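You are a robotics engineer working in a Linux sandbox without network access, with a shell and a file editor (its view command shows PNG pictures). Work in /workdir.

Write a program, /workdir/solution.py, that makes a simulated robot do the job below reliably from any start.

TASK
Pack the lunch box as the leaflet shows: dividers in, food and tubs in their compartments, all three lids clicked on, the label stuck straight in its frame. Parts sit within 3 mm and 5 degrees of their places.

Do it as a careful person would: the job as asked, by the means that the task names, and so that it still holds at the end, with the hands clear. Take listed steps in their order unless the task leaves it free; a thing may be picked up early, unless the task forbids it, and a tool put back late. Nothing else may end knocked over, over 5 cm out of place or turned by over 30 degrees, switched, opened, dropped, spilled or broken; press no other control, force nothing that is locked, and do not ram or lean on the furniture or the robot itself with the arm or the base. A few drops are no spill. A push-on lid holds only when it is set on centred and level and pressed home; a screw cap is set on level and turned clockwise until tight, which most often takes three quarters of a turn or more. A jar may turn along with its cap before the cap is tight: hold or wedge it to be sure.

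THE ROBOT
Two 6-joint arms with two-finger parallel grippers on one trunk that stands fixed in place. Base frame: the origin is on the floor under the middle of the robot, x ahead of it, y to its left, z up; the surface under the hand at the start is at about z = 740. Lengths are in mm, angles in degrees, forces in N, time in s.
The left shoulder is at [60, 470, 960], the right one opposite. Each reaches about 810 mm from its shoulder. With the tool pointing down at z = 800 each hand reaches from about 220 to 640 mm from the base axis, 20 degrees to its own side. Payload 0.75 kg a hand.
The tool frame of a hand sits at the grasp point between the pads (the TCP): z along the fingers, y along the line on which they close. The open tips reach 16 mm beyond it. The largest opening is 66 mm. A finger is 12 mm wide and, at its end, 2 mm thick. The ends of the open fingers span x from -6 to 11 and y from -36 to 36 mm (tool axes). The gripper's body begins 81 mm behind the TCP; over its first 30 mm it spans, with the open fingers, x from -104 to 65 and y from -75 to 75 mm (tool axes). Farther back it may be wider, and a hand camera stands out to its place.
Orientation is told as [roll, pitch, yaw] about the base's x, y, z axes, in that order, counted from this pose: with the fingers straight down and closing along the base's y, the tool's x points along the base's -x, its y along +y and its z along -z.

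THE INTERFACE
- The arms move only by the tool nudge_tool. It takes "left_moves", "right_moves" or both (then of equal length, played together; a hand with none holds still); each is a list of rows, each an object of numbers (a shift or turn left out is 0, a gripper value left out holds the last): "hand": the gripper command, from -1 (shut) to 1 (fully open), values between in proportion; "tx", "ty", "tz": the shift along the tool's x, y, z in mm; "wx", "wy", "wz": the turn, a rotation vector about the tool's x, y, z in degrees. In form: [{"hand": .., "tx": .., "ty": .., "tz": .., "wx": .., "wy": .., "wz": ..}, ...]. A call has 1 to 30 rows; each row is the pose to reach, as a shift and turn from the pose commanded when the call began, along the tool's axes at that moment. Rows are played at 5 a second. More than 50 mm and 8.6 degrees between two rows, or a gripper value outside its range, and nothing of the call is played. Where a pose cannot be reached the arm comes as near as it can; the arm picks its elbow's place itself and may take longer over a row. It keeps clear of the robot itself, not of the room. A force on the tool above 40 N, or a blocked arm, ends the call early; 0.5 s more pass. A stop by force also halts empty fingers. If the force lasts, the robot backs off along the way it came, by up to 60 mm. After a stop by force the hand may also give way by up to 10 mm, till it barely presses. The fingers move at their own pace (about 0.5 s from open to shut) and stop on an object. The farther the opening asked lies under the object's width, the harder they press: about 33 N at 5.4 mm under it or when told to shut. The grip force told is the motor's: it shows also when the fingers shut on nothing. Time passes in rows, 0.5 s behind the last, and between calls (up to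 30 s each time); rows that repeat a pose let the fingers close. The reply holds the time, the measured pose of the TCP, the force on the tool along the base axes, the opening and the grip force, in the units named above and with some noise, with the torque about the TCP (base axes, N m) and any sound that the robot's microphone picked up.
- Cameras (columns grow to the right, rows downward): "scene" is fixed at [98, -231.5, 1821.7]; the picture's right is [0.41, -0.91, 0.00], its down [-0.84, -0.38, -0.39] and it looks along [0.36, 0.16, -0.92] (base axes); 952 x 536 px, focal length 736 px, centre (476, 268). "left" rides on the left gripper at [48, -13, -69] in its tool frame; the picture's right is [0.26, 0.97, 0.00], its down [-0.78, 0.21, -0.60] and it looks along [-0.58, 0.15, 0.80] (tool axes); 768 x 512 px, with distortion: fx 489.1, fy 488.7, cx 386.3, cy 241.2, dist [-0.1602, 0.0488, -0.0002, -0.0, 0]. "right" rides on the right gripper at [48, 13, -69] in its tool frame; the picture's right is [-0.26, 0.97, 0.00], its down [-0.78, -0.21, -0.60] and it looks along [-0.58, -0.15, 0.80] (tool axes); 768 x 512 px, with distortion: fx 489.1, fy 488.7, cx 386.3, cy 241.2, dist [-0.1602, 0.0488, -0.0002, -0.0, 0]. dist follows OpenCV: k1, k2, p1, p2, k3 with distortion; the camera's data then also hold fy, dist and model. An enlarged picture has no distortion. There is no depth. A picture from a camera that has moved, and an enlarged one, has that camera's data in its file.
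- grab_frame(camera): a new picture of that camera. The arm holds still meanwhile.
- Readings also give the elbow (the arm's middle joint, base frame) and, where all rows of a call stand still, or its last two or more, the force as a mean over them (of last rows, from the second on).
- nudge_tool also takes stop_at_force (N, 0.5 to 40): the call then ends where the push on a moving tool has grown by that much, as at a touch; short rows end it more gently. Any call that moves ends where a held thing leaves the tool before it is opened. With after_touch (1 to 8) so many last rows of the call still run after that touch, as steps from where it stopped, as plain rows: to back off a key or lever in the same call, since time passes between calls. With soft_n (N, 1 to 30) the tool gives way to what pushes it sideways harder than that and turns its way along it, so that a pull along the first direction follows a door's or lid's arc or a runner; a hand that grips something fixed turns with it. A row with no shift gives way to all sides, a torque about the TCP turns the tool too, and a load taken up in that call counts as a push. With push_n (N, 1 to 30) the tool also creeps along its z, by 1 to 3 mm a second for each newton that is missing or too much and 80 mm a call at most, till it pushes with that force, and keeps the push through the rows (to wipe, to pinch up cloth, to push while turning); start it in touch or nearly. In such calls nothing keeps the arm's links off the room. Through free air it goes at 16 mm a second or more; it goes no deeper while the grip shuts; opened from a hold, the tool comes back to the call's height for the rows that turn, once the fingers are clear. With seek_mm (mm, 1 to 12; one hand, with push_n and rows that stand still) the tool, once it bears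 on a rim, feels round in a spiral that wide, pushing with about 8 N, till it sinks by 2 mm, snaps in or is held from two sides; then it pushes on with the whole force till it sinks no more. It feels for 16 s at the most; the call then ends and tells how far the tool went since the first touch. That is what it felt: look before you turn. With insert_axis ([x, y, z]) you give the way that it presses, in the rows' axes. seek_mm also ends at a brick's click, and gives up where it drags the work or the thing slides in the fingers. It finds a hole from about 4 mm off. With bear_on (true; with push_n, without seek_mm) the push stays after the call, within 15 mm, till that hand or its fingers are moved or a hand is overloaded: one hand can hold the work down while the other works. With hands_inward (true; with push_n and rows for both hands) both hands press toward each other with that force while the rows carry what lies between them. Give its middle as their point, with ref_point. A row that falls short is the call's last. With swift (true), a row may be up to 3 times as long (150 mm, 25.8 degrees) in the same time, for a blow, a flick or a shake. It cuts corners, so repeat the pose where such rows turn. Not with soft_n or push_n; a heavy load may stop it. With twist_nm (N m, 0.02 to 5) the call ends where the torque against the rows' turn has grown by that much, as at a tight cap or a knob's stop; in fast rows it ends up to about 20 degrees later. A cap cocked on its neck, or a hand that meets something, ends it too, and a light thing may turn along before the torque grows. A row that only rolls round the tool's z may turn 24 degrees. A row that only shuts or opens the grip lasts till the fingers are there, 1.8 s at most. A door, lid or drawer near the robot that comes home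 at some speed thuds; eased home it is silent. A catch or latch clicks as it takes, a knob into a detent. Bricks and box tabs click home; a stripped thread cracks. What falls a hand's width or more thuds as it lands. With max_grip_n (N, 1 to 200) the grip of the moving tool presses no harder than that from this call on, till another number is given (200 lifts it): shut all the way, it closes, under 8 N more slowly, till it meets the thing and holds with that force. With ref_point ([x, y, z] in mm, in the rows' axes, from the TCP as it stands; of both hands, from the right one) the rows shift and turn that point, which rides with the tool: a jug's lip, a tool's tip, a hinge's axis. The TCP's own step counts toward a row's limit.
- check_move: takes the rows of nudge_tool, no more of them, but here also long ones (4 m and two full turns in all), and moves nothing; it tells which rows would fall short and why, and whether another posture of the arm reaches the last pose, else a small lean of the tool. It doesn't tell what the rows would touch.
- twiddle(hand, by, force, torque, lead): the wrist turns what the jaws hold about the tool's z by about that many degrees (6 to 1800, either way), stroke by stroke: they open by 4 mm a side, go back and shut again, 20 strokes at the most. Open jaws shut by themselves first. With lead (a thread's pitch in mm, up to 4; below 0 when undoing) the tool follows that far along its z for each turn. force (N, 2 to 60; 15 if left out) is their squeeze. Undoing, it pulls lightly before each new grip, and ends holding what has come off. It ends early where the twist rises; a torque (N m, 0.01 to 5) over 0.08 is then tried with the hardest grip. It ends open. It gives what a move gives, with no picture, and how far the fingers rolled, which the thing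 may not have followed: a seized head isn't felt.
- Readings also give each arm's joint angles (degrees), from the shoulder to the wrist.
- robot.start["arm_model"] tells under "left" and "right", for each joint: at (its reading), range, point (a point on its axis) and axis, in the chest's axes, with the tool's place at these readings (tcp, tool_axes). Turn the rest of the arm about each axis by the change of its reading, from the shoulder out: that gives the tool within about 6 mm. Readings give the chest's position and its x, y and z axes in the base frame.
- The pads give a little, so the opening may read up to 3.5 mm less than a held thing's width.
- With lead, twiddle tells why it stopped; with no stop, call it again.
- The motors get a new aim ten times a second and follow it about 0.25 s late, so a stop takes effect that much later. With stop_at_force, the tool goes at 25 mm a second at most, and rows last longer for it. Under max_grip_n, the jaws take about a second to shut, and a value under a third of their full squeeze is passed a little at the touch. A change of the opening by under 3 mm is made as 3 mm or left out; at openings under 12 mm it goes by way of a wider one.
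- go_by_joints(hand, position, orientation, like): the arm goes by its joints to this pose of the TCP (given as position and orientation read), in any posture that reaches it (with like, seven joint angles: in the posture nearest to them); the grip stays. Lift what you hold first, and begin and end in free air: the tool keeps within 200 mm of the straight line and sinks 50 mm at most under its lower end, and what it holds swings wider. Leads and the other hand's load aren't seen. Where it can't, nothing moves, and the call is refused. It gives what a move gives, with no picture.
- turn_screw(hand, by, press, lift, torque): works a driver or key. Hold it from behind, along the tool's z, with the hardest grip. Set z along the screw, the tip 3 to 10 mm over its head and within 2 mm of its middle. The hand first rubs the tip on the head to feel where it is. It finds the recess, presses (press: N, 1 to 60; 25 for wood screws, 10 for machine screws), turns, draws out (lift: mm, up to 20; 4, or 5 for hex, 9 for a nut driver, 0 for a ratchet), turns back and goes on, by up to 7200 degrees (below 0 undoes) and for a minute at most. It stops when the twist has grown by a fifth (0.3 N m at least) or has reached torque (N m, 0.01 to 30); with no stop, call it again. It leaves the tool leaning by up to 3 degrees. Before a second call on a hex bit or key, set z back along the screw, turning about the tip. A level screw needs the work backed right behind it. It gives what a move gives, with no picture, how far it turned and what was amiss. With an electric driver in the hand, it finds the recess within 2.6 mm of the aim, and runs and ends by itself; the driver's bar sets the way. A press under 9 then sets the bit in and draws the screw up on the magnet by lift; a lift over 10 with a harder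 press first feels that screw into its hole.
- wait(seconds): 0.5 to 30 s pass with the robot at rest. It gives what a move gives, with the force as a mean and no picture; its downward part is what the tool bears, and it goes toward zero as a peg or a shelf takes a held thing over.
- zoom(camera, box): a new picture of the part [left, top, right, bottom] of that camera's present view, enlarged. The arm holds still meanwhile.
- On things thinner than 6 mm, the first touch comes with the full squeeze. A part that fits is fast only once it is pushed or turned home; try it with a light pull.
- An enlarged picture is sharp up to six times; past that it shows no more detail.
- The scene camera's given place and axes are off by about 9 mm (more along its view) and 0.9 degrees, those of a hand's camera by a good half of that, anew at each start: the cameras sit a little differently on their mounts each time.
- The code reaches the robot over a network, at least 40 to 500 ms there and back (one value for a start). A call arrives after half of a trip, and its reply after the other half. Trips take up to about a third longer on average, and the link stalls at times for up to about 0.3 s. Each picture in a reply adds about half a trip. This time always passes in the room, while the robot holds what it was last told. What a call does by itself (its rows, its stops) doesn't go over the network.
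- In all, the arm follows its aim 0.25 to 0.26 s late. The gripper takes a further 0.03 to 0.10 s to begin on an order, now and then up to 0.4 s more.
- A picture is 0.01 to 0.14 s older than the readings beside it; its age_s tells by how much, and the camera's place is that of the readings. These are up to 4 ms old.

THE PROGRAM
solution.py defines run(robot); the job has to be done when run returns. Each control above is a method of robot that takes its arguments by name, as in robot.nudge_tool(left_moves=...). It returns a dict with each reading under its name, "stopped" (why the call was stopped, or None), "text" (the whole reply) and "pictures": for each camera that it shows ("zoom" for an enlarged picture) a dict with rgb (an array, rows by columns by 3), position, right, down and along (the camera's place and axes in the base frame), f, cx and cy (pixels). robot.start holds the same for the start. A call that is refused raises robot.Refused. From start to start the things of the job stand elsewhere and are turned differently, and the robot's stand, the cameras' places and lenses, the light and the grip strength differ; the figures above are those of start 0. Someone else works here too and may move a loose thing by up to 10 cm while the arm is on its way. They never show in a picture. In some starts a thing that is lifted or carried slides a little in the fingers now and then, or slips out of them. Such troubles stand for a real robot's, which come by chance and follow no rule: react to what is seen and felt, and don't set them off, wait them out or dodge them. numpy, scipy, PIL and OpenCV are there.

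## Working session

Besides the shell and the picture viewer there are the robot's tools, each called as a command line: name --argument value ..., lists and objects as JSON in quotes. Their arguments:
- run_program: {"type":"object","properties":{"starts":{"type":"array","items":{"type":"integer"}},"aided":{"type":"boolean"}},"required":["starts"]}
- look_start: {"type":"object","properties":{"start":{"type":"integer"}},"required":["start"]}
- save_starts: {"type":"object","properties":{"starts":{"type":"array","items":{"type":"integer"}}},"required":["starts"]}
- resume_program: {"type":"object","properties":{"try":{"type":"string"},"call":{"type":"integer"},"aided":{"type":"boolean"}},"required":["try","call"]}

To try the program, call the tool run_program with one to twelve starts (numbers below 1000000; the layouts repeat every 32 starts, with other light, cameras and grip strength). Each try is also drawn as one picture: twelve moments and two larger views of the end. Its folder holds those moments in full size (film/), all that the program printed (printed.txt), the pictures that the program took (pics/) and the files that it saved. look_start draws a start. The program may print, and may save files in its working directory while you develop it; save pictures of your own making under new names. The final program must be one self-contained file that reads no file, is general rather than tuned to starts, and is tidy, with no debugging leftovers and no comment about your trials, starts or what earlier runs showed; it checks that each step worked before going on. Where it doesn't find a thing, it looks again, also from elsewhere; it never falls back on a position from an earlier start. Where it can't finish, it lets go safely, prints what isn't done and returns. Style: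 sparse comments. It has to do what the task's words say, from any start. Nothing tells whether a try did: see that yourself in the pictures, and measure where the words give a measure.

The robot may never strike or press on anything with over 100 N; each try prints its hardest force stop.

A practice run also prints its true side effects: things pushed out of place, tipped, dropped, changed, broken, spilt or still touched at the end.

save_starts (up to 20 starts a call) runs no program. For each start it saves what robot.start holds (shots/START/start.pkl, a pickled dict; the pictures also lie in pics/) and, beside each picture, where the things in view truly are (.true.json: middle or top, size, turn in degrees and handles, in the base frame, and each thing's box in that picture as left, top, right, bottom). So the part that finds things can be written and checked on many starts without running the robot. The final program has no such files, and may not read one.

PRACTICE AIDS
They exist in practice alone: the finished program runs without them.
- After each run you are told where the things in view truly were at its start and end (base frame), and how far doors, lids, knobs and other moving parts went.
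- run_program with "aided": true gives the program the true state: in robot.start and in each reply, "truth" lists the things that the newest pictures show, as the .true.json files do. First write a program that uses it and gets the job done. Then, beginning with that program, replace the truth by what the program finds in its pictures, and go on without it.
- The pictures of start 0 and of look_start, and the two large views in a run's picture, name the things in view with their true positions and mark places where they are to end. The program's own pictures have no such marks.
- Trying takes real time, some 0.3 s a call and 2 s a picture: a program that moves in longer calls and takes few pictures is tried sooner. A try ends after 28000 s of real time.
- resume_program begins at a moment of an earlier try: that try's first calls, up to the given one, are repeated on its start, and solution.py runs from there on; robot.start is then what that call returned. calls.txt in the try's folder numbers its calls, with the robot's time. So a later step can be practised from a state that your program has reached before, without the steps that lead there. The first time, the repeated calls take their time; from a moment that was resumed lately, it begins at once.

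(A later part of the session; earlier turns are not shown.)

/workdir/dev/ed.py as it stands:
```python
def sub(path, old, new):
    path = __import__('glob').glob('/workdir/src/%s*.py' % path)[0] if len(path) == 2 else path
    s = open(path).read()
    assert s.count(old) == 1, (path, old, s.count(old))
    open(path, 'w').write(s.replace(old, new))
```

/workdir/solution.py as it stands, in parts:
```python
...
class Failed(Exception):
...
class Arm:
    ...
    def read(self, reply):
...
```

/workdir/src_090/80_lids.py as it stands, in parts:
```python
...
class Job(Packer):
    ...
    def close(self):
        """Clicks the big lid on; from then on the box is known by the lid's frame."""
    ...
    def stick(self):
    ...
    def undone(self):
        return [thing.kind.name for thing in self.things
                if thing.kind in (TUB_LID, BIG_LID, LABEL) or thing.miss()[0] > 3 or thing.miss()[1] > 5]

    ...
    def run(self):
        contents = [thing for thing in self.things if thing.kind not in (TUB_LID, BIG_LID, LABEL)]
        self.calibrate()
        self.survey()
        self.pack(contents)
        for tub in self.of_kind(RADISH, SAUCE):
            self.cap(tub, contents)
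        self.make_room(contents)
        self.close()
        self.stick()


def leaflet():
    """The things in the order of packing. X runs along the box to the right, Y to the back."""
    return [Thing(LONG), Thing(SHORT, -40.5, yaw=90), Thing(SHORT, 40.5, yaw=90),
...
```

```bash
cd /workdir && grep -E "lower|grip \[|mishap|boxed|relay|DONE|FAILED|real|lies chicken|in hand|release" runs/108_start458/dev.txt | sed -E 's/ +/ /g' | cut -c1-150; sed -n '120,140p' src/80_lids.py
```

```text
[404] lies chicken bite True [-1.41 1.42] 0.0 ('true', array([-2.6, 0.9, 0.5]), -30, 0)
[404] lies chicken bite True [-1.86 5.5 ] 0.0 ('true', array([-3.9, 5.9, 0.5]), 65, 0)
[404] croquette left boxed cost 12.2 lean 0 [317.76 22.3 744. ] [ 60.16 46.84 73.13 -0.82 59.52 -24.62] [ 60.08 46.73 73.33 -0.82 59.42 -24.28]
[411] lower [-0.66 -0.69 -0.99 0.05 0.15 -0.39] [-0.4 -0.7 1.4]
[412] lower [-0.46 -1.3 -0.39 -0.34 0.1 0.03] [ 0.8 -0.6 2.6]
[416] grip [ 0.05 -0.2 -2.3 -0.52 -0.02 0.34] width 42.9 force 4.5
[418] lower [-0.71 0.65 -0.86 -0.12 0.01 0.11] [-4.2 8.1 0.7]
[420] release [ 0.29 -0.85 1.33 -0.31 -0.1 0.11] [ 0.6 -3. -2.3]
[423] lies chicken bite True [-1.31 1.41] 0.0 ('true', array([-2.7, 0.9, 0.5]), -30, 0)
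[423] lies chicken bite True [-1.85 5.52] 0.0 ('true', array([-3.9, 5.9, 0.5]), 65, 0)
[423] rib right boxed cost 3.6 lean 0 [326.42 -58.25 744. ] [ 57.2 42.21 82.73 1.1 53.16 -37.08] [ 57.27 42.46 82.24 1.1 53.41 -36.92]
[429] lower [-0.63 1.27 -0.66 0.19 0.12 0.1 ] [-0.4 0.6 2.7]
[430] lower [-0.71 0.32 -0.62 -0.11 0.31 -0.07] [1.1 0. 2. ]
[431] lower [-0.08 0.28 -0.11 -0.19 0.11 -0.05] [-1.9 -0.9 1.9]
[433] grip [ 0.41 1.08 0.26 0.02 0.03 -0.05] width 36.2 force 4.8
[435] lower [ 0.61 -1.33 0.02 -0.19 0.01 0.03] [-3.9 -5.7 1.7]
[437] release [ 0.53 0.98 1.4 0.03 -0.19 0.03] [ 1.1 1.9 -1.9]
[440] lies chicken bite True [-1.33 1.44] 0.0 ('true', array([-2.7, 0.9, 0.5]), -30, 0)
[440] lies chicken bite True [-1.83 5.53] 0.0 ('true', array([-3.9, 6. , 0.5]), 65, 0)
[440] chicken bite right boxed cost 17.4 lean 25 [ 350.58 -117.54 744. ] [ 55.41 29.61 113.69 -36.7 15.42 -6.34] [ 55.44 29.39 114.16 -37.23 15.24 -5.
[447] lower [-1.26 1.06 -0.12 0.55 0.13 0.06] [-2. -3.5 3.4]
[448] lower [-0.2 0.31 -0.21 -0.14 0.01 0.16] [-1.9 -2.9 3.4]
[449] lower [-0.95 0.58 0.23 -0.13 -0.02 0.27] [-3.1 -4.2 3.1]
[452] grip [ 0.45 0.19 -1.45 -0.23 -0.04 0.17] width 31.3 force 5.1
[454] lower [ 0.27 -0.31 -0.55 0.06 0.06 -0.31] [ 2.4 4.7 -4.8]
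[455] release [ 0.18 -0.11 1.14 0.07 -0.03 -0.03] [ 0.1 -0.6 0. ]
[460] lies chicken bite True [0.03 0.19] 0.0 ('true', array([-1.7, 0.8, 0.5]), -30, 0)
[460] lies chicken bite True [-2.02 5.53] 0.0 ('true', array([-3.9, 6. , 0.5]), 65, 0)
[460] chicken bite right boxed cost 17.7 lean 23 [ 354.67 -156.33 744. ] [ 55.2 29.15 113.88 -39.38 25.49 -4.11] [ 55.33 28.73 114.77 -39.99 25.18 -3.
[466] lower [-1.32 0.01 -1.09 0.09 0.23 -0.32] [-3.6 -4. 2.7]
[467] lower [-0.07 -0.51 0.23 0.09 0.24 -0.3 ] [-2.8 -2.8 3.3]
[468] lower [-0.55 0.19 0.19 0.09 0.22 -0.29] [-2.8 -3.8 3.2]
[470] grip [ 0.9 0.1 0.73 -0.08 -0.1 -0.1 ] width 30.5 force 5.4
[472] lower [ 0.09 -0.28 -0.6 0.11 0.12 0.11] [ 4.4 4.4 -3.6]
[473] release [-0.02 0.33 0.77 0.31 0.14 0.22] [ 0.9 1.4 -0.7]
[478] lies chicken bite True [0.22 0.42] 0.0 ('true', array([-0.7, 0.7, 0.5]), -30, 0)
[478] lies chicken bite True [-0.75 0.76] 0.0 ('true', array([-1.4, 1.7, 0.5]), 66, 0)
[483] chicken bite left relay cost 5.9 lean 13 [416. -34. 740.] [ 33.24 12.02 145.94 33.17 22.67 0.86] [52.12 60.96 47.57 6.76 59.91 78.04]
[488] lower [ 0.31 0.4 0.5 0.12 -0.14 0.09] [-2.1 2.1 2.9]
[490] grip [ 0.51 0.19 0.81 0.01 -0.14 -0.2 ] width 30.0 force 5.3
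[493] lower [ 1.01 0.35 -1.93 0.31 0.03 -0.01] [ 0.5 -0.5 2.8]
[497] release [ 1.23 2.17 1.63 0.34 -0.64 -0.08] [ 4.9 -5.9 -0.5]
[501] chicken bite right boxed cost 3.5 lean 0 [ 316.68 -141.09 744. ] [50.48 58.15 51.58 1.16 68.36 52.24] [ 51.67 31.79 103.45 1.08 42.85 47.59]
[506] lower [-1.06 0.39 -2.93 0.03 0.11 0.18] [-1.5 -3.4 2.3]
[520] grip [ 2.04 0.96 2.12 -0.49 -0.37 0.75] width 33.2 force 2.9
[523] in hand [ 0.55 -0.24 -1.28 0. -0. -0. ] fit 0.97 vis 0.67 [ 317.9 -142.04 808.24] 36.2 0.6 [([325.0, -140.0, 821.0], -55.0, 1)]
[525] lower [ 0.45 0.72 0.96 0.36 -0.05 -0.12] [0.4 0.4 2.3]
[526] lower [-0.09 0.46 0.28 0.28 -0.03 -0.08] [0.8 0.7 2.6]
[527] lower [ 1.33 -0.82 0.03 -0.08 -0.34 -0.14] [1.3 1.4 2.7]
[547] release [ 0.59 0.45 2.36 -0.28 -0.23 1.05] [ 3.3 2.8 -1. ]
[550] lies chicken bite True [0.42 0.46] 0.0 ('true', array([-0.7, 0.7, 0.5]), -30, 0)
[550] lies chicken bite True [-0.79 0.71] 0.0 ('true', array([-1.4, 1.7, 0.5]), 66, 0)
[550] lies chicken bite True [0.45 2.02] -60.0 ('true', array([0.3, 2.4, 0.5]), 28, 0)
[550] chicken bite right boxed cost 5.9 lean 0 [ 316.68 -141.1 744. ] [ 51.43 31.93 103.16 1.08 42.99 47.34] [ 51.67 31.79 103.45 1.08 42.85 47.59]
[557] lower [-0.44 0.3 0.34 -0.15 0.23 0.24] [-0.5 -0.1 3.2]
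[558] lower [ 0.26 0.3 0.07 -0.02 -0.04 0.28] [0.7 0.1 2.7]
[559] lower [ 0.47 -0.01 0.54 -0.11 -0.05 -0.4 ] [0.1 0.7 3. ]
[561] grip [ 0.23 1.11 0.7 0.19 0.09 -0.09] width 32.7 force 3.6
[563] lower [ 0.71 0.02 0.3 0.1 -0.12 0. ] [0.5 0.7 1.9]
[565] release [ 0.3 0.42 1.59 0.2 -0.12 0.01] [ 1.2 1.4 -2.4]
[568] lies chicken bite True [0.43 0.44] 0.0 ('true', array([-0.7, 0.7, 0.5]), -30, 0)
[568] lies chicken bite True [-0.77 0.77] 0.0 ('true', array([-1.4, 1.7, 0.5]), 66, 0)
[568] lies chicken bite True [0.48 0.54] -60.0 ('true', array([0.2, 1.4, 0.5]), 29, 0)
DONE
real 311 s, cpu 88 s, sim 1223.3
            arm.go(tool, tool.shifted(outward * (lack + 19)), speed=15, free=False)
            dbg("   drawn", lack, tool.to(arm.pose), arm.force)
            arm.go(arm.pose.shifted(-6 * outward), speed=15)
            self.park(arm)
            self.inspect()
            self.pack(contents)

    def close(self):
        """Clicks the big lid on; from then on the box is known by the lid's frame."""
        lid = self.of_kind(BIG_LID)[0]
        for _ in range(5):
            if self.clicked_on(lid):
                yaw = self.box.pose.yaw
                self.things = self.of_kind(LABEL)
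                self.box.kind = CLOSED_BOX
                self.box.put(standing(*lid.pose.p[:2], TABLE, yaw + wrap(lid.pose.yaw - yaw, 180)))
                return
            lid.put(lid.pose.up(TABLE + BOX[2] - 2.5 - lid.pose.p[2]), self.box)
        raise Failed("the big lid doesn't click on")

    def frame(self):
```

```bash
cd /workdir && grep -n "class Lidded" -A9 src/40_things.py | grep -n round; sed -n '/    def cap(/,/    def make_room/p' src/80_lids.py; python3 - <<'EOF'
exec(open('dev/ed.py').read())
sub('80','''        self.close()
        self.stick()
''','''        self.close()
        self.stick()
        self.things = contents
        if self.undone():
            raise Failed("the box is closed and labelled, but not all in it lies in its place")
''')
EOF
dev/build.sh final && python3 dev/lint.py 120; cp solution.py final_109.py; diff final_105.py solution.py
```

```text
2:194-    """A clear lid over the box, known by being cooler in colour than all round it."""
5:197-        super().__init__(name, hull, rough=1.3, round=True, squeeze=12.0, hold=hold, width=55.2)
    def cap(self, tub, contents):
        """Clicks a round lid on a tub; from then on the two are one thing."""
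        lid = self.of_kind(TUB_LID)[0]
        for _ in range(5):
            lid.place = tub.seat.up(25.5)
            if self.clicked_on(lid):
                self.things.remove(lid)
                tub.kind, tub.seat = CAPPED_TUB, level(lid.seat, FLOOR)
                tub.limit, tub.placings = 1.6, 0
                self.inspect()
                return self.pack(contents)
            self.fetch(lid, aside=True)
            self.inspect()
            self.pack(contents)
        raise Failed("the lid doesn't click on the %s" % tub.kind.name)

    def make_room(self, contents):
undefined set()
2720 lines; long: [] over120: 0
715,716c715,730
<     def update(self):
<         self.x = solve(lambda x: self.errors(x).ravel(), self.x, 2 * self.ARM_SIGMA + [20, 20, 2], scale=3.0)[0]
---
>     def update(self, arm):
>         """Fits anew. While the arm's sightings disagree, the one without which they agree best is dropped."""
>         def fitted(without):
>             kept = [key != without for key in [*self.sightings, *self.mounts]]
>             x = solve(lambda y: self.errors(y)[kept].ravel(), self.x, sigma)[0]
>             return np.square(self.errors(x)[kept]).sum() + np.square(x / sigma).sum()
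> 
>         sigma = np.array(2 * self.ARM_SIGMA + [20, 20, 2])
>         while True:
>             self.x = solve(lambda x: self.errors(x).ravel(), self.x, sigma)[0]
>             errors = np.linalg.norm(self.errors(self.x), axis=1)
>             own = {key: error for key, error in zip(self.sightings, errors) if key[0] is arm}
>             if len(own) < 5 or max(own.values()) < 10:
>                 break
>             del self.sightings[min(own, key=fitted)]
>         self.x = solve(lambda x: self.errors(x).ravel(), self.x, sigma, scale=3.0)[0]
754,755c768,769
<         self.update()
<         for reach, turn in ((108, 7.5), (40, 3.0), (0, 0)):
---
>         self.update(arm)
>         for reach, turn in ((108, 7.5), (40, 3.0), (40, 3.0), (0, 0)):
758c772
<             self.update()
---
>             self.update(arm)
1900,1901c1914,1915
<         if thing.box and kind in FOOD:
<             # In the box the fingers have little play, so they are aimed once more just over the food.
---
>         if thing.box and kind is ROLL:
>             # In the box the fingers have little play, so they are aimed once more just over the roll.
2037c2051,2057
<             self.lower(arm, tool.up(1.5), 16 if boxed else 30)
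---
>             try:
>                 self.lower(arm, tool.up(1.5), 16 if boxed else 30)
>             except Mishap:
>                 # What lands a little early on a free spot has only sunk in the fingers.
>                 if boxed or not 0 < arm.pose.p[2] - tool.p[2] < 13:
>                     raise
>                 tool = arm.pose.up(-1)
2211c2231
<             if cost > 20 and thing.box and thing.falls and kind in FOOD:
---
>             if thing.box and kind in FOOD and (cost > 20 if thing.falls else cost > 30 and kind is not ROLL):
2676a2697,2699
>         self.things = contents
>         if self.undone():
>             raise Failed("the box is closed and labelled, but not all in it lies in its place")
```

run_program --starts '[460,461,462,463,464,465,466,467,468,469,470,471]'

```text
start 460: the program ran to its end; ended at 2400 s after 982 calls; force stops 0; side effects: none; picture: runs/109_start460/film.png
truly, at the start (base frame, mm): cream lunch box middle [342.0, -215.0, 765.0], turned -88.0 degrees; long divider middle [560.0, -216.0, 766.0], turned -87.0 degrees; short divider middle [490.0, -219.0, 766.0], turned -87.0 degrees; short divider middle [525.0, -218.0, 766.0], turned -87.0 degrees; small croquette middle [323.0, 202.0, 759.0], turned -94.0 degrees; glazed rib middle [316.0, 102.0, 758.0], turned -94.0 degrees; rice roll slice middle [308.0, 7.0, 755.0], turned -94.0 degrees; rice roll slice middle [233.0, 13.0, 755.0], turned -94.0 degrees; chicken bite middle [246.0, 212.0, 758.0], turned -94.0 degrees; chicken bite middle [241.0, 145.0, 758.0], turned -94.0 degrees; chicken bite middle [236.0, 79.0, 758.0], turned -94.0 degrees; radish tub middle [448.0, -43.0, 755.0], turned -2.0 degrees; sauce tub middle [530.0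, -6.0, 755.0], turned 124.0 degrees; lunch box label middle [450.0, -484.0, 815.0], turned -121.0 degrees; round tub lid middle [551.0, 160.0, 745.0], turned -109.0 degrees; round tub lid middle [455.0, 97.0, 745.0], turned 156.0 degrees
truly, at the end (base frame, mm): cream lunch box middle [361.0, -202.0, 765.0], turned -89.0 degrees; long divider middle [361.0, -202.0, 764.0], turned -89.0 degrees; short divider middle [362.0, -243.0, 764.0], turned -179.0 degrees; short divider middle [361.0, -162.0, 764.0], turned -179.0 degrees; small croquette middle [402.0, -120.0, 759.0], turned -89.0 degrees; glazed rib middle [403.0, -201.0, 758.0], turned -88.0 degrees; rice roll slice middle [294.0, -123.0, 755.0], turned -108.0 degrees; rice roll slice middle [335.0, -122.0, 755.0], turned -97.0 degrees; chicken bite middle [422.0, -262.0, 758.0], turned -148.0 degrees; chicken bite middle [422.0, -302.0, 758.0], turned -139.0 degrees; chicken bite middle [388.0, -284.0, 758.0], turned 102.0 degrees; radish tub middle [316.0, -204.0, 759.0], turned 1.0 degrees; sauce tub middle [317.0, -285.0, 759.0], turned 110.0 degrees; lunch box label middle [450.0, -484.0, 815.0], turned -121.0 degrees; round tub lid middle [317.0, -285.0, 773.0], turned -167.0 degrees; round tub lid middle [316.0, -204.0, 773.0], turned 114.0 degrees
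Trying again: the chicken bite isn't where it was.
Trying again: the big lid isn't where it was.
Not finished: the croquette isn't to be found. Still to do: croquette, rib, chicken bite, chicken bite, chicken bite, rice roll, closed tub, closed tub, big lid, label.

start 461: the program ran to its end; ended at 1464 s after 802 calls; force stops 0; side effects: none; picture: runs/109_start461/film.png
truly, at the start (base frame, mm): cream lunch box middle [301.0, -120.0, 765.0], turned -101.0 degrees; long divider middle [571.0, -221.0, 766.0], turned -101.0 degrees; short divider middle [502.0, -207.0, 766.0], turned -101.0 degrees; short divider middle [536.0, -214.0, 766.0], turned -101.0 degrees; small croquette middle [306.0, 319.0, 759.0], turned -83.0 degrees; glazed rib middle [318.0, 220.0, 758.0], turned -83.0 degrees; rice roll slice middle [329.0, 125.0, 755.0], turned -83.0 degrees; rice roll slice middle [254.0, 116.0, 755.0], turned -83.0 degrees; chicken bite middle [228.0, 314.0, 758.0], turned -83.0 degrees; chicken bite middle [236.0, 248.0, 758.0], turned -83.0 degrees; chicken bite middle [244.0, 181.0, 758.0], turned -83.0 degrees; radish tub middle [540.0, 58.0, 755.0], turned -78.0 degrees; sauce tub middle [656.0, 165.0, 755.0], turned 135.0 degrees; lunch box label middle [528.0, -416.0, 815.0], turned -112.0 degrees; round tub lid middle [443.0, 372.0, 745.0], turned 81.0 degrees; round tub lid middle [494.0, 222.0, 745.0], turned -2.0 degrees
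truly, at the end (base frame, mm): cream lunch box middle [307.0, -114.0, 765.0], turned -100.0 degrees; long divider middle [307.0, -114.0, 764.0], turned -100.0 degrees; short divider middle [300.0, -153.0, 764.0], turned 170.0 degrees; short divider middle [314.0, -73.0, 764.0], turned -10.0 degrees; small croquette middle [364.0, -40.0, 759.0], turned -99.0 degrees; glazed rib middle [350.0, -121.0, 758.0], turned 80.0 degrees; rice roll slice middle [259.0, -23.0, 755.0], turned -92.0 degrees; rice roll slice middle [297.0, -29.0, 755.0], turned -73.0 degrees; chicken bite middle [350.0, -223.0, 758.0], turned -26.0 degrees; chicken bite middle [317.0, -199.0, 758.0], turned -154.0 degrees; chicken bite middle [357.0, -186.0, 758.0], turned -95.0 degrees; radish tub middle [264.0, -107.0, 759.0], turned -117.0 degrees; sauce tub middle [250.0, -186.0, 759.0], turned -128.0 degrees; lunch box label middle [307.0, -114.0, 793.0], turned -100.0 degrees; round tub lid middle [250.0, -186.0, 773.0], turned 62.0 degrees; round tub lid middle [264.0, -107.0, 773.0], turned -42.0 degrees
Trying again: the chicken bite slipped out.
The lunch box is packed, closed and labelled.

start 462: the program ran to its end; ended at 1612 s after 794 calls; force stops 0; side effects: none; picture: runs/109_start462/film.png
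truly, at the start (base frame, mm): cream lunch box middle [418.0, -158.0, 765.0], turned -4.0 degrees; long divider middle [667.0, -200.0, 766.0], turned -89.0 degrees; short divider middle [597.0, -201.0, 766.0], turned -89.0 degrees; short divider middle [632.0, -200.0, 766.0], turned -89.0 degrees; small croquette middle [400.0, 307.0, 759.0], turned -90.0 degrees; glazed rib middle [400.0, 208.0, 758.0], turned -90.0 degrees; rice roll slice middle [399.0, 112.0, 755.0], turned -90.0 degrees; rice roll slice middle [323.0, 113.0, 755.0], turned -90.0 degrees; chicken bite middle [322.0, 312.0, 758.0], turned -90.0 degrees; chicken bite middle [322.0, 245.0, 758.0], turned -90.0 degrees; chicken bite middle [322.0, 178.0, 758.0], turned -90.0 degrees; radish tub middle [530.0, 116.0, 755.0], turned -122.0 degrees; sauce tub middle [526.0, 212.0, 755.0], turned -103.0 degrees; lunch box label middle [606.0, -472.0, 815.0], turned -56.0 degrees; round tub lid middle [477.0, -8.0, 745.0], turned 10.0 degrees; round tub lid middle [696.0, 220.0, 745.0], turned 168.0 degrees
truly, at the end (base frame, mm): cream lunch box middle [414.0, -158.0, 765.0], turned -6.0 degrees; long divider middle [414.0, -158.0, 764.0], turned -6.0 degrees; short divider middle [454.0, -162.0, 764.0], turned -96.0 degrees; short divider middle [373.0, -153.0, 764.0], turned -96.0 degrees; small croquette middle [338.0, -106.0, 759.0], turned -7.0 degrees; glazed rib middle [420.0, -113.0, 758.0], turned -6.0 degrees; rice roll slice middle [326.0, -212.0, 755.0], turned -123.0 degrees; rice roll slice middle [330.0, -173.0, 755.0], turned -103.0 degrees; chicken bite middle [496.0, -141.0, 758.0], turned -140.0 degrees; chicken bite middle [519.0, -108.0, 758.0], turned -127.0 degrees;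 chicken bite middle [483.0, -102.0, 758.0], turned -124.0 degrees; radish tub middle [409.0, -201.0, 759.0], turned -158.0 degrees; sauce tub middle [489.0, -208.0, 759.0], turned -153.0 degrees; lunch box label middle [413.0, -158.0, 793.0], turned -6.0 degrees; round tub lid middle [409.0, -201.0, 773.0], turned 3.0 degrees; round tub lid middle [489.0, -208.0, 773.0], turned 118.0 degrees
The lunch box is packed, closed and labelled.

start 463: the program ran to its end; ended at 1351 s after 683 calls; force stops 0; side effects: none; picture: runs/109_start463/film.png
truly, at the start (base frame, mm): cream lunch box middle [357.0, -255.0, 765.0], turned -91.0 degrees; long divider middle [606.0, -163.0, 766.0], turned -91.0 degrees; short divider middle [536.0, -162.0, 766.0], turned -91.0 degrees; short divider middle [571.0, -162.0, 766.0], turned -91.0 degrees; small croquette middle [356.0, 163.0, 759.0], turned -94.0 degrees; glazed rib middle [350.0, 63.0, 758.0], turned -94.0 degrees; rice roll slice middle [343.0, -32.0, 755.0], turned -94.0 degrees; rice roll slice middle [268.0, -27.0, 755.0], turned -94.0 degrees; chicken bite middle [279.0, 172.0, 758.0], turned -94.0 degrees; chicken bite middle [274.0, 105.0, 758.0], turned -94.0 degrees; chicken bite middle [270.0, 38.0, 758.0], turned -94.0 degrees; radish tub middle [547.0, 33.0, 755.0], turned 60.0 degrees; sauce tub middle [580.0, 139.0, 755.0], turned 75.0 degrees; lunch box label middle [531.0, -526.0, 815.0], turned -59.0 degrees; round tub lid middle [510.0, 233.0, 745.0], turned -168.0 degrees; round tub lid middle [486.0, 123.0, 745.0], turned 178.0 degrees
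truly, at the end (base frame, mm): cream lunch box middle [369.0, -249.0, 765.0], turned -91.0 degrees; long divider middle [369.0, -249.0, 764.0], turned -91.0 degrees; short divider middle [368.0, -290.0, 764.0], turned 179.0 degrees; short divider middle [370.0, -209.0, 764.0], turned 179.0 degrees; small croquette middle [413.0, -169.0, 759.0], turned -90.0 degrees; glazed rib middle [412.0, -250.0, 758.0], turned -90.0 degrees; rice roll slice middle [345.0, -167.0, 755.0], turned -109.0 degrees; rice roll slice middle [305.0, -167.0, 755.0], turned -109.0 degrees; chicken bite middle [428.0, -349.0, 758.0], turned -123.0 degrees; chicken bite middle [392.0, -330.0, 758.0], turned 175.0 degrees; chicken bite middle [427.0, -312.0, 758.0], turned 176.0 degrees; radish tub middle [326.0, -248.0, 759.0], turned 13.0 degrees; sauce tub middle [323.0, -331.0, 759.0], turned 15.0 degrees; lunch box label middle [368.0, -249.0, 793.0], turned -91.0 degrees; round tub lid middle [323.0, -331.0, 773.0], turned 132.0 degrees; round tub lid middle [326.0, -248.0, 773.0], turned 133.0 degrees
Trying again: the fingers missed the radish tub.
Trying again: the radish tub isn't where it was.
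Trying again: the sauce tub isn't where it was.
The lunch box is packed, closed and labelled.

start 464: the program ran to its end; ended at 1466 s after 762 calls; force stops 0; side effects: none; picture: runs/109_start464/film.png
truly, at the start (base frame, mm): cream lunch box middle [359.0, -168.0, 765.0], turned 175.0 degrees; long divider middle [632.0, -84.0, 766.0], turned -92.0 degrees; short divider middle [562.0, -81.0, 766.0], turned -92.0 degrees; short divider middle [597.0, -82.0, 766.0], turned -92.0 degrees; small croquette middle [341.0, 278.0, 759.0], turned -87.0 degrees; glazed rib middle [347.0, 178.0, 758.0], turned -87.0 degrees; rice roll slice middle [352.0, 83.0, 755.0], turned -87.0 degrees; rice roll slice middle [277.0, 78.0, 755.0], turned -87.0 degrees; chicken bite middle [263.0, 277.0, 758.0], turned -87.0 degrees; chicken bite middle [267.0, 210.0, 758.0], turned -87.0 degrees; chicken bite middle [271.0, 143.0, 758.0], turned -87.0 degrees; radish tub middle [356.0, -21.0, 755.0], turned -17.0 degrees; sauce tub middle [460.0, 300.0, 755.0], turned 90.0 degrees; lunch box label middle [498.0, -438.0, 815.0], turned -95.0 degrees; round tub lid middle [553.0, 88.0, 745.0], turned -64.0 degrees; round tub lid middle [541.0, 199.0, 745.0], turned -107.0 degrees
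truly, at the end (base frame, mm): cream lunch box middle [361.0, -163.0, 765.0], turned 176.0 degrees; long divider middle [361.0, -163.0, 764.0], turned -4.0 degrees; short divider middle [401.0, -166.0, 764.0], turned -94.0 degrees; short divider middle [320.0, -160.0, 764.0], turned -94.0 degrees; small croquette middle [283.0, -114.0, 759.0], turned -4.0 degrees; glazed rib middle [363.0, -121.0, 758.0], turned -4.0 degrees; rice roll slice middle [277.0, -181.0, 755.0], turned -104.0 degrees; rice roll slice middle [275.0, -221.0, 755.0], turned -103.0 degrees; chicken bite middle [464.0, -110.0, 758.0], turned -155.0 degrees; chicken bite middle [442.0, -143.0, 758.0], turned -123.0 degrees; chicken bite middle [426.0, -107.0, 758.0], turned -91.0 degrees; radish tub middle [357.0, -206.0, 759.0], turned -37.0 degrees; sauce tub middle [438.0, -213.0, 759.0], turned 40.0 degrees; lunch box label middle [360.0, -164.0, 793.0], turned -4.0 degrees; round tub lid middle [357.0, -206.0, 773.0], turned -114.0 degrees; round tub lid middle [438.0, -213.0, 773.0], turned -148.0 degrees
Trying again: the chicken bite isn't where it was.
The lunch box is packed, closed and labelled.

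start 465: the program ran to its end; ended at 1685 s after 887 calls; force stops 0; side effects: none; picture: runs/109_start465/film.png
truly, at the start (base frame, mm): cream lunch box middle [382.0, -129.0, 765.0], turned -91.0 degrees; long divider middle [598.0, -148.0, 766.0], turned -81.0 degrees; short divider middle [529.0, -158.0, 766.0], turned -81.0 degrees; short divider middle [563.0, -153.0, 766.0], turned -81.0 degrees; small croquette middle [340.0, 263.0, 759.0], turned -87.0 degrees; glazed rib middle [345.0, 164.0, 758.0], turned -87.0 degrees; rice roll slice middle [350.0, 69.0, 755.0], turned -87.0 degrees; rice roll slice middle [274.0, 65.0, 755.0], turned -87.0 degrees; chicken bite middle [262.0, 264.0, 758.0], turned -87.0 degrees; chicken bite middle [266.0, 197.0, 758.0], turned -87.0 degrees; chicken bite middle [269.0, 130.0, 758.0], turned -87.0 degrees; radish tub middle [529.0, 55.0, 755.0], turned -131.0 degrees; sauce tub middle [459.0, 216.0, 755.0], turned 56.0 degrees; lunch box label middle [506.0, -368.0, 815.0], turned -100.0 degrees; round tub lid middle [621.0, 29.0, 745.0], turned -6.0 degrees; round tub lid middle [694.0, 167.0, 745.0], turned 11.0 degrees
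truly, at the end (base frame, mm): cream lunch box middle [373.0, -123.0, 765.0], turned -91.0 degrees; long divider middle [373.0, -123.0, 764.0], turned -91.0 degrees; short divider middle [371.0, -164.0, 764.0], turned -1.0 degrees; short divider middle [374.0, -83.0, 764.0], turned -1.0 degrees; small croquette middle [417.0, -43.0, 759.0], turned -92.0 degrees; glazed rib middle [417.0, -123.0, 758.0], turned -91.0 degrees; rice roll slice middle [351.0, -43.0, 755.0], turned -82.0 degrees; rice roll slice middle [311.0, -41.0, 755.0], turned -89.0 degrees; chicken bite middle [431.0, -225.0, 758.0], turned -134.0 degrees; chicken bite middle [395.0, -203.0, 758.0], turned -133.0 degrees; chicken bite middle [433.0, -186.0, 758.0], turned -113.0 degrees; radish tub middle [328.0, -123.0, 759.0], turned 110.0 degrees; sauce tub middle [327.0, -204.0, 759.0], turned 38.0 degrees; lunch box label middle [373.0, -124.0, 793.0], turned -90.0 degrees; round tub lid middle [328.0, -123.0, 773.0], turned -82.0 degrees; round tub lid middle [327.0, -204.0, 773.0], turned -94.0 degrees
Trying again: the chicken bite isn't where it was.
Trying again: the fingers missed the tub lid.
The lunch box is packed, closed and labelled.

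start 466: the program ran to its end; ended at 1377 s after 733 calls; force stops 0; side effects: none; picture: runs/109_start466/film.png
truly, at the start (base frame, mm): cream lunch box middle [456.0, -185.0, 765.0], turned -89.0 degrees; long divider middle [674.0, -223.0, 766.0], turned -94.0 degrees; short divider middle [604.0, -218.0, 766.0], turned -94.0 degrees; short divider middle [639.0, -220.0, 766.0], turned -94.0 degrees; small croquette middle [403.0, 230.0, 759.0], turned -91.0 degrees; glazed rib middle [403.0, 130.0, 758.0], turned -91.0 degrees; rice roll slice middle [401.0, 35.0, 755.0], turned -91.0 degrees; rice roll slice middle [325.0, 36.0, 755.0], turned -91.0 degrees; chicken bite middle [325.0, 235.0, 758.0], turned -91.0 degrees; chicken bite middle [325.0, 168.0, 758.0], turned -91.0 degrees; chicken bite middle [324.0, 101.0, 758.0], turned -91.0 degrees; radish tub middle [523.0, -4.0, 755.0], turned 65.0 degrees; sauce tub middle [581.0, 90.0, 755.0], turned 64.0 degrees; lunch box label middle [601.0, -449.0, 815.0], turned -91.0 degrees; round tub lid middle [631.0, -43.0, 745.0], turned -2.0 degrees; round tub lid middle [647.0, 285.0, 745.0], turned -33.0 degrees
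truly, at the end (base frame, mm): cream lunch box middle [444.0, -188.0, 765.0], turned -90.0 degrees; long divider middle [444.0, -188.0, 764.0], turned -90.0 degrees; short divider middle [444.0, -229.0, 764.0], turned 0.0 degrees; short divider middle [444.0, -148.0, 764.0], turned 180.0 degrees; small croquette middle [488.0, -109.0, 759.0], turned -90.0 degrees; glazed rib middle [486.0, -189.0, 758.0], turned -90.0 degrees; rice roll slice middle [420.0, -108.0, 755.0], turned -106.0 degrees; rice roll slice middle [380.0, -108.0, 755.0], turned -100.0 degrees; chicken bite middle [504.0, -288.0, 758.0], turned -138.0 degrees; chicken bite middle [469.0, -270.0, 758.0], turned -136.0 degrees; chicken bite middle [504.0, -250.0, 758.0], turned -135.0 degrees; radish tub middle [401.0, -189.0, 759.0], turned 64.0 degrees; sauce tub middle [400.0, -270.0, 759.0], turned 5.0 degrees; lunch box label middle [444.0, -188.0, 793.0], turned -90.0 degrees; round tub lid middle [401.0, -189.0, 773.0], turned 11.0 degrees; round tub lid middle [400.0, -270.0, 773.0], turned -64.0 degrees
Trying again: the croquette isn't where it was.
The lunch box is packed, closed and labelled.

start 467: the program ran to its end; ended at 1639 s after 793 calls; force stops 0; side effects: none; picture: runs/109_start467/film.png
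truly, at the start (base frame, mm): cream lunch box middle [345.0, -5.0, 765.0], turned 90.0 degrees; long divider middle [565.0, 4.0, 766.0], turned -90.0 degrees; short divider middle [495.0, 4.0, 766.0], turned -90.0 degrees; short divider middle [530.0, 4.0, 766.0], turned -90.0 degrees; small croquette middle [315.0, 397.0, 759.0], turned -83.0 degrees; glazed rib middle [327.0, 297.0, 758.0], turned -83.0 degrees; rice roll slice middle [338.0, 203.0, 755.0], turned -83.0 degrees; rice roll slice middle [263.0, 194.0, 755.0], turned -83.0 degrees; chicken bite middle [237.0, 392.0, 758.0], turned -83.0 degrees; chicken bite middle [245.0, 325.0, 758.0], turned -83.0 degrees; chicken bite middle [253.0, 259.0, 758.0], turned -83.0 degrees; radish tub middle [520.0, 464.0, 755.0], turned 89.0 degrees; sauce tub middle [440.0, 283.0, 755.0], turned -99.0 degrees; lunch box label middle [467.0, -235.0, 815.0], turned -75.0 degrees; round tub lid middle [526.0, 183.0, 745.0], turned 85.0 degrees; round tub lid middle [695.0, 310.0, 745.0], turned 130.0 degrees
truly, at the end (base frame, mm): cream lunch box middle [345.0, -7.0, 765.0], turned 89.0 degrees; long divider middle [345.0, -6.0, 764.0], turned -91.0 degrees; short divider middle [344.0, -47.0, 764.0], turned -1.0 degrees; short divider middle [346.0, 34.0, 764.0], turned 179.0 degrees; small croquette middle [390.0, 73.0, 759.0], turned -91.0 degrees; glazed rib middle [388.0, -8.0, 758.0], turned -91.0 degrees; rice roll slice middle [322.0, 74.0, 755.0], turned -100.0 degrees; rice roll slice middle [283.0, 75.0, 755.0], turned -85.0 degrees; chicken bite middle [405.0, -109.0, 758.0], turned 110.0 degrees; chicken bite middle [368.0, -88.0, 758.0], turned -113.0 degrees; chicken bite middle [405.0, -69.0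, 758.0], turned -171.0 degrees; radish tub middle [303.0, -5.0, 759.0], turned 26.0 degrees; sauce tub middle [300.0, -86.0, 759.0], turned -133.0 degrees; lunch box label middle [345.0, -8.0, 793.0], turned -91.0 degrees; round tub lid middle [300.0, -86.0, 773.0], turned 59.0 degrees; round tub lid middle [303.0, -5.0, 773.0], turned 99.0 degrees
Trying again: the short divider doesn't meet the wall.
Trying again: the left hand was stopped.
Trying again: the left hand was stopped on its way.
Trying again: the left hand was stopped on its way.
Trying again: the left hand was stopped on its way.
Not finished: the label isn't seen over its frame. Still to do: label.
Trying again: the right hand was stopped on its way.
Trying again: the right hand was stopped on its way.
Trying again: the right hand was stopped on its way.
Trying again: the left hand was stopped on its way.
Trying again: the left hand was stopped on its way.
Trying again: the left hand was stopped on its way.

start 468: the program ran to its end; ended at 1905 s after 1008 calls; force stops 1, the hardest at 41 N; side effects: none; picture: runs/109_start468/film.png
truly, at the start (base frame, mm): cream lunch box middle [344.0, -178.0, 765.0], turned -100.0 degrees; long divider middle [591.0, -179.0, 766.0], turned -82.0 degrees; short divider middle [521.0, -189.0, 766.0], turned -82.0 degrees; short divider middle [556.0, -184.0, 766.0], turned -82.0 degrees; small croquette middle [355.0, 248.0, 759.0], turned -82.0 degrees; glazed rib middle [369.0, 149.0, 758.0], turned -82.0 degrees; rice roll slice middle [382.0, 55.0, 755.0], turned -82.0 degrees; rice roll slice middle [307.0, 44.0, 755.0], turned -82.0 degrees; chicken bite middle [277.0, 242.0, 758.0], turned -82.0 degrees; chicken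 bite middle [287.0, 175.0, 758.0], turned -82.0 degrees; chicken bite middle [296.0, 109.0, 758.0], turned -82.0 degrees; radish tub middle [510.0, -39.0, 755.0], turned 23.0 degrees; sauce tub middle [555.0, 74.0, 755.0], turned -92.0 degrees; lunch box label middle [505.0, -399.0, 815.0], turned -82.0 degrees; round tub lid middle [660.0, 151.0, 745.0], turned -148.0 degrees; round tub lid middle [493.0, 201.0, 745.0], turned -170.0 degrees
truly, at the end (base frame, mm): cream lunch box middle [336.0, -171.0, 765.0], turned -101.0 degrees; long divider middle [336.0, -171.0, 764.0], turned -100.0 degrees; short divider middle [343.0, -131.0, 764.0], turned -11.0 degrees; short divider middle [329.0, -211.0, 764.0], turned -11.0 degrees; small croquette middle [394.0, -100.0, 759.0], turned 78.0 degrees; glazed rib middle [379.0, -180.0, 758.0], turned -100.0 degrees; rice roll slice middle [327.0, -88.0, 755.0], turned -128.0 degrees; rice roll slice middle [288.0, -80.0, 755.0], turned -75.0 degrees; chicken bite middle [379.0, -281.0, 758.0], turned -119.0 degrees; chicken bite middle [345.0, -256.0, 758.0], turned -106.0 degrees; chicken bite middle [385.0, -242.0, 758.0], turned -122.0 degrees; radish tub middle [293.0, -163.0, 759.0], turned 28.0 degrees; sauce tub middle [278.0, -243.0, 759.0], turned -132.0 degrees; lunch box label middle [336.0, -172.0, 793.0], turned -101.0 degrees; round tub lid middle [293.0, -163.0, 773.0], turned 139.0 degrees; round tub lid middle [278.0, -243.0, 773.0], turned 135.0 degrees
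Trying again: the fingers missed the rice roll.
The lunch box is packed, closed and labelled.

start 469: the program ran to its end; ended at 1362 s after 796 calls; force stops 0; side effects: none; picture: runs/109_start469/film.png
truly, at the start (base frame, mm): cream lunch box middle [371.0, -240.0, 765.0], turned -174.0 degrees; long divider middle [615.0, -265.0, 766.0], turned -91.0 degrees; short divider middle [545.0, -264.0, 766.0], turned -91.0 degrees; short divider middle [580.0, -265.0, 766.0], turned -91.0 degrees; small croquette middle [340.0, 223.0, 759.0], turned -87.0 degrees; glazed rib middle [346.0, 124.0, 758.0], turned -87.0 degrees; rice roll slice middle [351.0, 28.0, 755.0], turned -87.0 degrees; rice roll slice middle [276.0, 24.0, 755.0], turned -87.0 degrees; chicken bite middle [262.0, 223.0, 758.0], turned -87.0 degrees; chicken bite middle [266.0, 156.0, 758.0], turned -87.0 degrees; chicken bite middle [270.0, 89.0, 758.0], turned -87.0 degrees; radish tub middle [468.0, -76.0, 755.0], turned 165.0 degrees; sauce tub middle [525.0, 219.0, 755.0], turned -106.0 degrees; lunch box label middle [578.0, -523.0, 815.0], turned -122.0 degrees; round tub lid middle [595.0, -12.0, 745.0], turned -165.0 degrees; round tub lid middle [605.0, 97.0, 745.0], turned -150.0 degrees
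truly, at the end (base frame, mm): cream lunch box middle [364.0, -240.0, 765.0], turned -176.0 degrees; long divider middle [364.0, -240.0, 764.0], turned 4.0 degrees; short divider middle [324.0, -243.0, 764.0], turned -86.0 degrees; short divider middle [404.0, -238.0, 764.0], turned -86.0 degrees; small croquette middle [282.0, -203.0, 759.0], turned 4.0 degrees; glazed rib middle [361.0, -197.0, 758.0], turned 3.0 degrees; rice roll slice middle [285.0, -270.0, 755.0], turned -113.0 degrees; rice roll slice middle [286.0, -311.0, 755.0], turned -113.0 degrees; chicken bite middle [441.0, -209.0, 758.0], turned -37.0 degrees; chicken bite middle [420.0, -175.0, 758.0], turned -67.0 degrees; chicken bite middle [458.0, -172.0, 758.0], turned -111.0 degrees; radish tub middle [366.0, -284.0, 759.0], turned 154.0 degrees; sauce tub middle [447.0, -279.0, 759.0], turned -163.0 degrees; lunch box label middle [362.0, -241.0, 793.0], turned 4.0 degrees; round tub lid middle [447.0, -279.0, 773.0], turned 170.0 degrees; round tub lid middle [366.0, -284.0, 773.0], turned 154.0 degrees
The lunch box is packed, closed and labelled.

start 470: the program ran to its end; ended at 1490 s after 773 calls; force stops 0; side effects: none; picture: runs/109_start470/film.png
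truly, at the start (base frame, mm): cream lunch box middle [383.0, -81.0, 765.0], turned -92.0 degrees; long divider middle [582.0, -108.0, 766.0], turned -95.0 degrees; short divider middle [513.0, -102.0, 766.0], turned -95.0 degrees; short divider middle [547.0, -105.0, 766.0], turned -95.0 degrees; small croquette middle [358.0, 306.0, 759.0], turned -89.0 degrees; glazed rib middle [360.0, 206.0, 758.0], turned -89.0 degrees; rice roll slice middle [362.0, 111.0, 755.0], turned -89.0 degrees; rice roll slice middle [286.0, 109.0, 755.0], turned -89.0 degrees; chicken bite middle [280.0, 308.0, 758.0], turned -89.0 degrees; chicken bite middle [282.0, 241.0, 758.0], turned -89.0 degrees; chicken bite middle [283.0, 174.0, 758.0], turned -89.0 degrees; radish tub middle [564.0, 52.0, 755.0], turned -92.0 degrees; sauce tub middle [548.0, 356.0, 755.0], turned -15.0 degrees; lunch box label middle [546.0, -396.0, 815.0], turned -77.0 degrees; round tub lid middle [505.0, 171.0, 745.0], turned 72.0 degrees; round tub lid middle [666.0, 270.0, 745.0], turned -8.0 degrees
truly, at the end (base frame, mm): cream lunch box middle [377.0, -76.0, 765.0], turned -92.0 degrees; long divider middle [377.0, -76.0, 764.0], turned -92.0 degrees; short divider middle [376.0, -116.0, 764.0], turned 178.0 degrees; short divider middle [379.0, -35.0, 764.0], turned 178.0 degrees; small croquette middle [422.0, 4.0, 759.0], turned -91.0 degrees; glazed rib middle [420.0, -77.0, 758.0], turned -92.0 degrees; rice roll slice middle [357.0, 6.0, 755.0], turned -88.0 degrees; rice roll slice middle [316.0, 8.0, 755.0], turned -87.0 degrees; chicken bite middle [434.0, -178.0, 758.0], turned 106.0 degrees; chicken bite middle [399.0, -157.0, 758.0], turned -118.0 degrees; chicken bite middle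 [435.0, -138.0, 758.0], turned 163.0 degrees; radish tub middle [333.0, -74.0, 759.0], turned -155.0 degrees; sauce tub middle [331.0, -155.0, 759.0], turned -108.0 degrees; lunch box label middle [377.0, -76.0, 793.0], turned -92.0 degrees; round tub lid middle [333.0, -74.0, 773.0], turned 38.0 degrees; round tub lid middle [331.0, -155.0, 773.0], turned -99.0 degrees
Trying again: the chicken bite isn't where it was.
The lunch box is packed, closed and labelled.

start 471: the program ran to its end; ended at 1711 s after 858 calls; force stops 0; side effects: none; picture: runs/109_start471/film.png
truly, at the start (base frame, mm): cream lunch box middle [323.0, -86.0, 765.0], turned -79.0 degrees; long divider middle [556.0, -166.0, 766.0], turned -87.0 degrees; short divider middle [486.0, -170.0, 766.0], turned -87.0 degrees; short divider middle [521.0, -168.0, 766.0], turned -87.0 degrees; small croquette middle [291.0, 359.0, 759.0], turned -86.0 degrees; glazed rib middle [299.0, 259.0, 758.0], turned -86.0 degrees; rice roll slice middle [306.0, 164.0, 755.0], turned -86.0 degrees; rice roll slice middle [230.0, 159.0, 755.0], turned -86.0 degrees; chicken bite middle [213.0, 357.0, 758.0], turned -86.0 degrees; chicken bite middle [218.0, 291.0, 758.0], turned -86.0 degrees; chicken bite middle [223.0, 224.0, 758.0], turned -86.0 degrees; radish tub middle [412.0, 329.0, 755.0], turned 105.0 degrees; sauce tub middle [569.0, -2.0, 755.0], turned 174.0 degrees; lunch box label middle [475.0, -410.0, 815.0], turned -94.0 degrees; round tub lid middle [623.0, 235.0, 745.0], turned -161.0 degrees; round tub lid middle [434.0, 185.0, 745.0], turned -85.0 degrees
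truly, at the end (base frame, mm): cream lunch box middle [314.0, -92.0, 765.0], turned -80.0 degrees; long divider middle [314.0, -92.0, 764.0], turned -81.0 degrees; short divider middle [321.0, -132.0, 764.0], turned -170.0 degrees; short divider middle [308.0, -52.0, 764.0], turned -170.0 degrees; small croquette middle [343.0, -5.0, 759.0], turned -80.0 degrees; glazed rib middle [356.0, -84.0, 758.0], turned -81.0 degrees; rice roll slice middle [239.0, -23.0, 755.0], turned -107.0 degrees; rice roll slice middle [278.0, -16.0, 755.0], turned -72.0 degrees; chicken bite middle [352.0, -166.0, 758.0], turned 150.0 degrees; chicken bite middle [386.0, -142.0, 758.0], turned -77.0 degrees; chicken bite middle [393.0, -180.0, 758.0], turned -90.0 degrees; radish tub middle [272.0, -100.0, 759.0], turned 55.0 degrees; sauce tub middle [285.0, -178.0, 759.0], turned -162.0 degrees; lunch box label middle [315.0, -92.0, 793.0], turned -80.0 degrees; round tub lid middle [272.0, -100.0, 773.0], turned 179.0 degrees; round tub lid middle [285.0, -178.0, 773.0], turned -136.0 degrees
The lunch box is packed, closed and labelled.
```

```bash
cd /workdir && ls && ls runs | tail -30 && cmp solution.py final_109.py && wc solution.py
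```

```text
__pycache__
dev
final_077.py
final_079.py
final_092.py
final_105.py
final_109.py
pics
runs
shots
solution.py
src
src_038
src_042
src_043
src_045
src_050
src_054
src_060
src_073
src_074
src_076
src_077
src_079
src_090
start0
t_458.py
t_458b.py
t_cal.py
t_cal2.py
t_cam.py
t_col.py
t_div.py
t_div2.py
t_exp.py
t_fb.py
t_fb2.py
t_fb3.py
t_fing.py
t_fing2.py
t_fing3.py
t_fing4.py
t_fr.py
t_fr2.py
t_fr3.py
t_l40.py
t_l79.py
t_park.py
t_piv.py
t_piv2.py
t_rad.py
t_rad2.py
t_rad3.py
t_rim.py
t_rim2.py
t_rim3.py
t_rim4.py
t_roll.py
t_sil.py
v
100_start441
101_start441
102_start441
103_start441
104_start356
105_start448
105_start449
105_start450
105_start451
105_start452
105_start453
105_start454
105_start455
105_start456
105_start457
105_start458
105_start459
108_start458
109_start460
109_start461
109_start462
109_start463
109_start464
109_start465
109_start466
109_start467
109_start468
109_start469
109_start470
109_start471
  2719  17233 137279 solution.py
```

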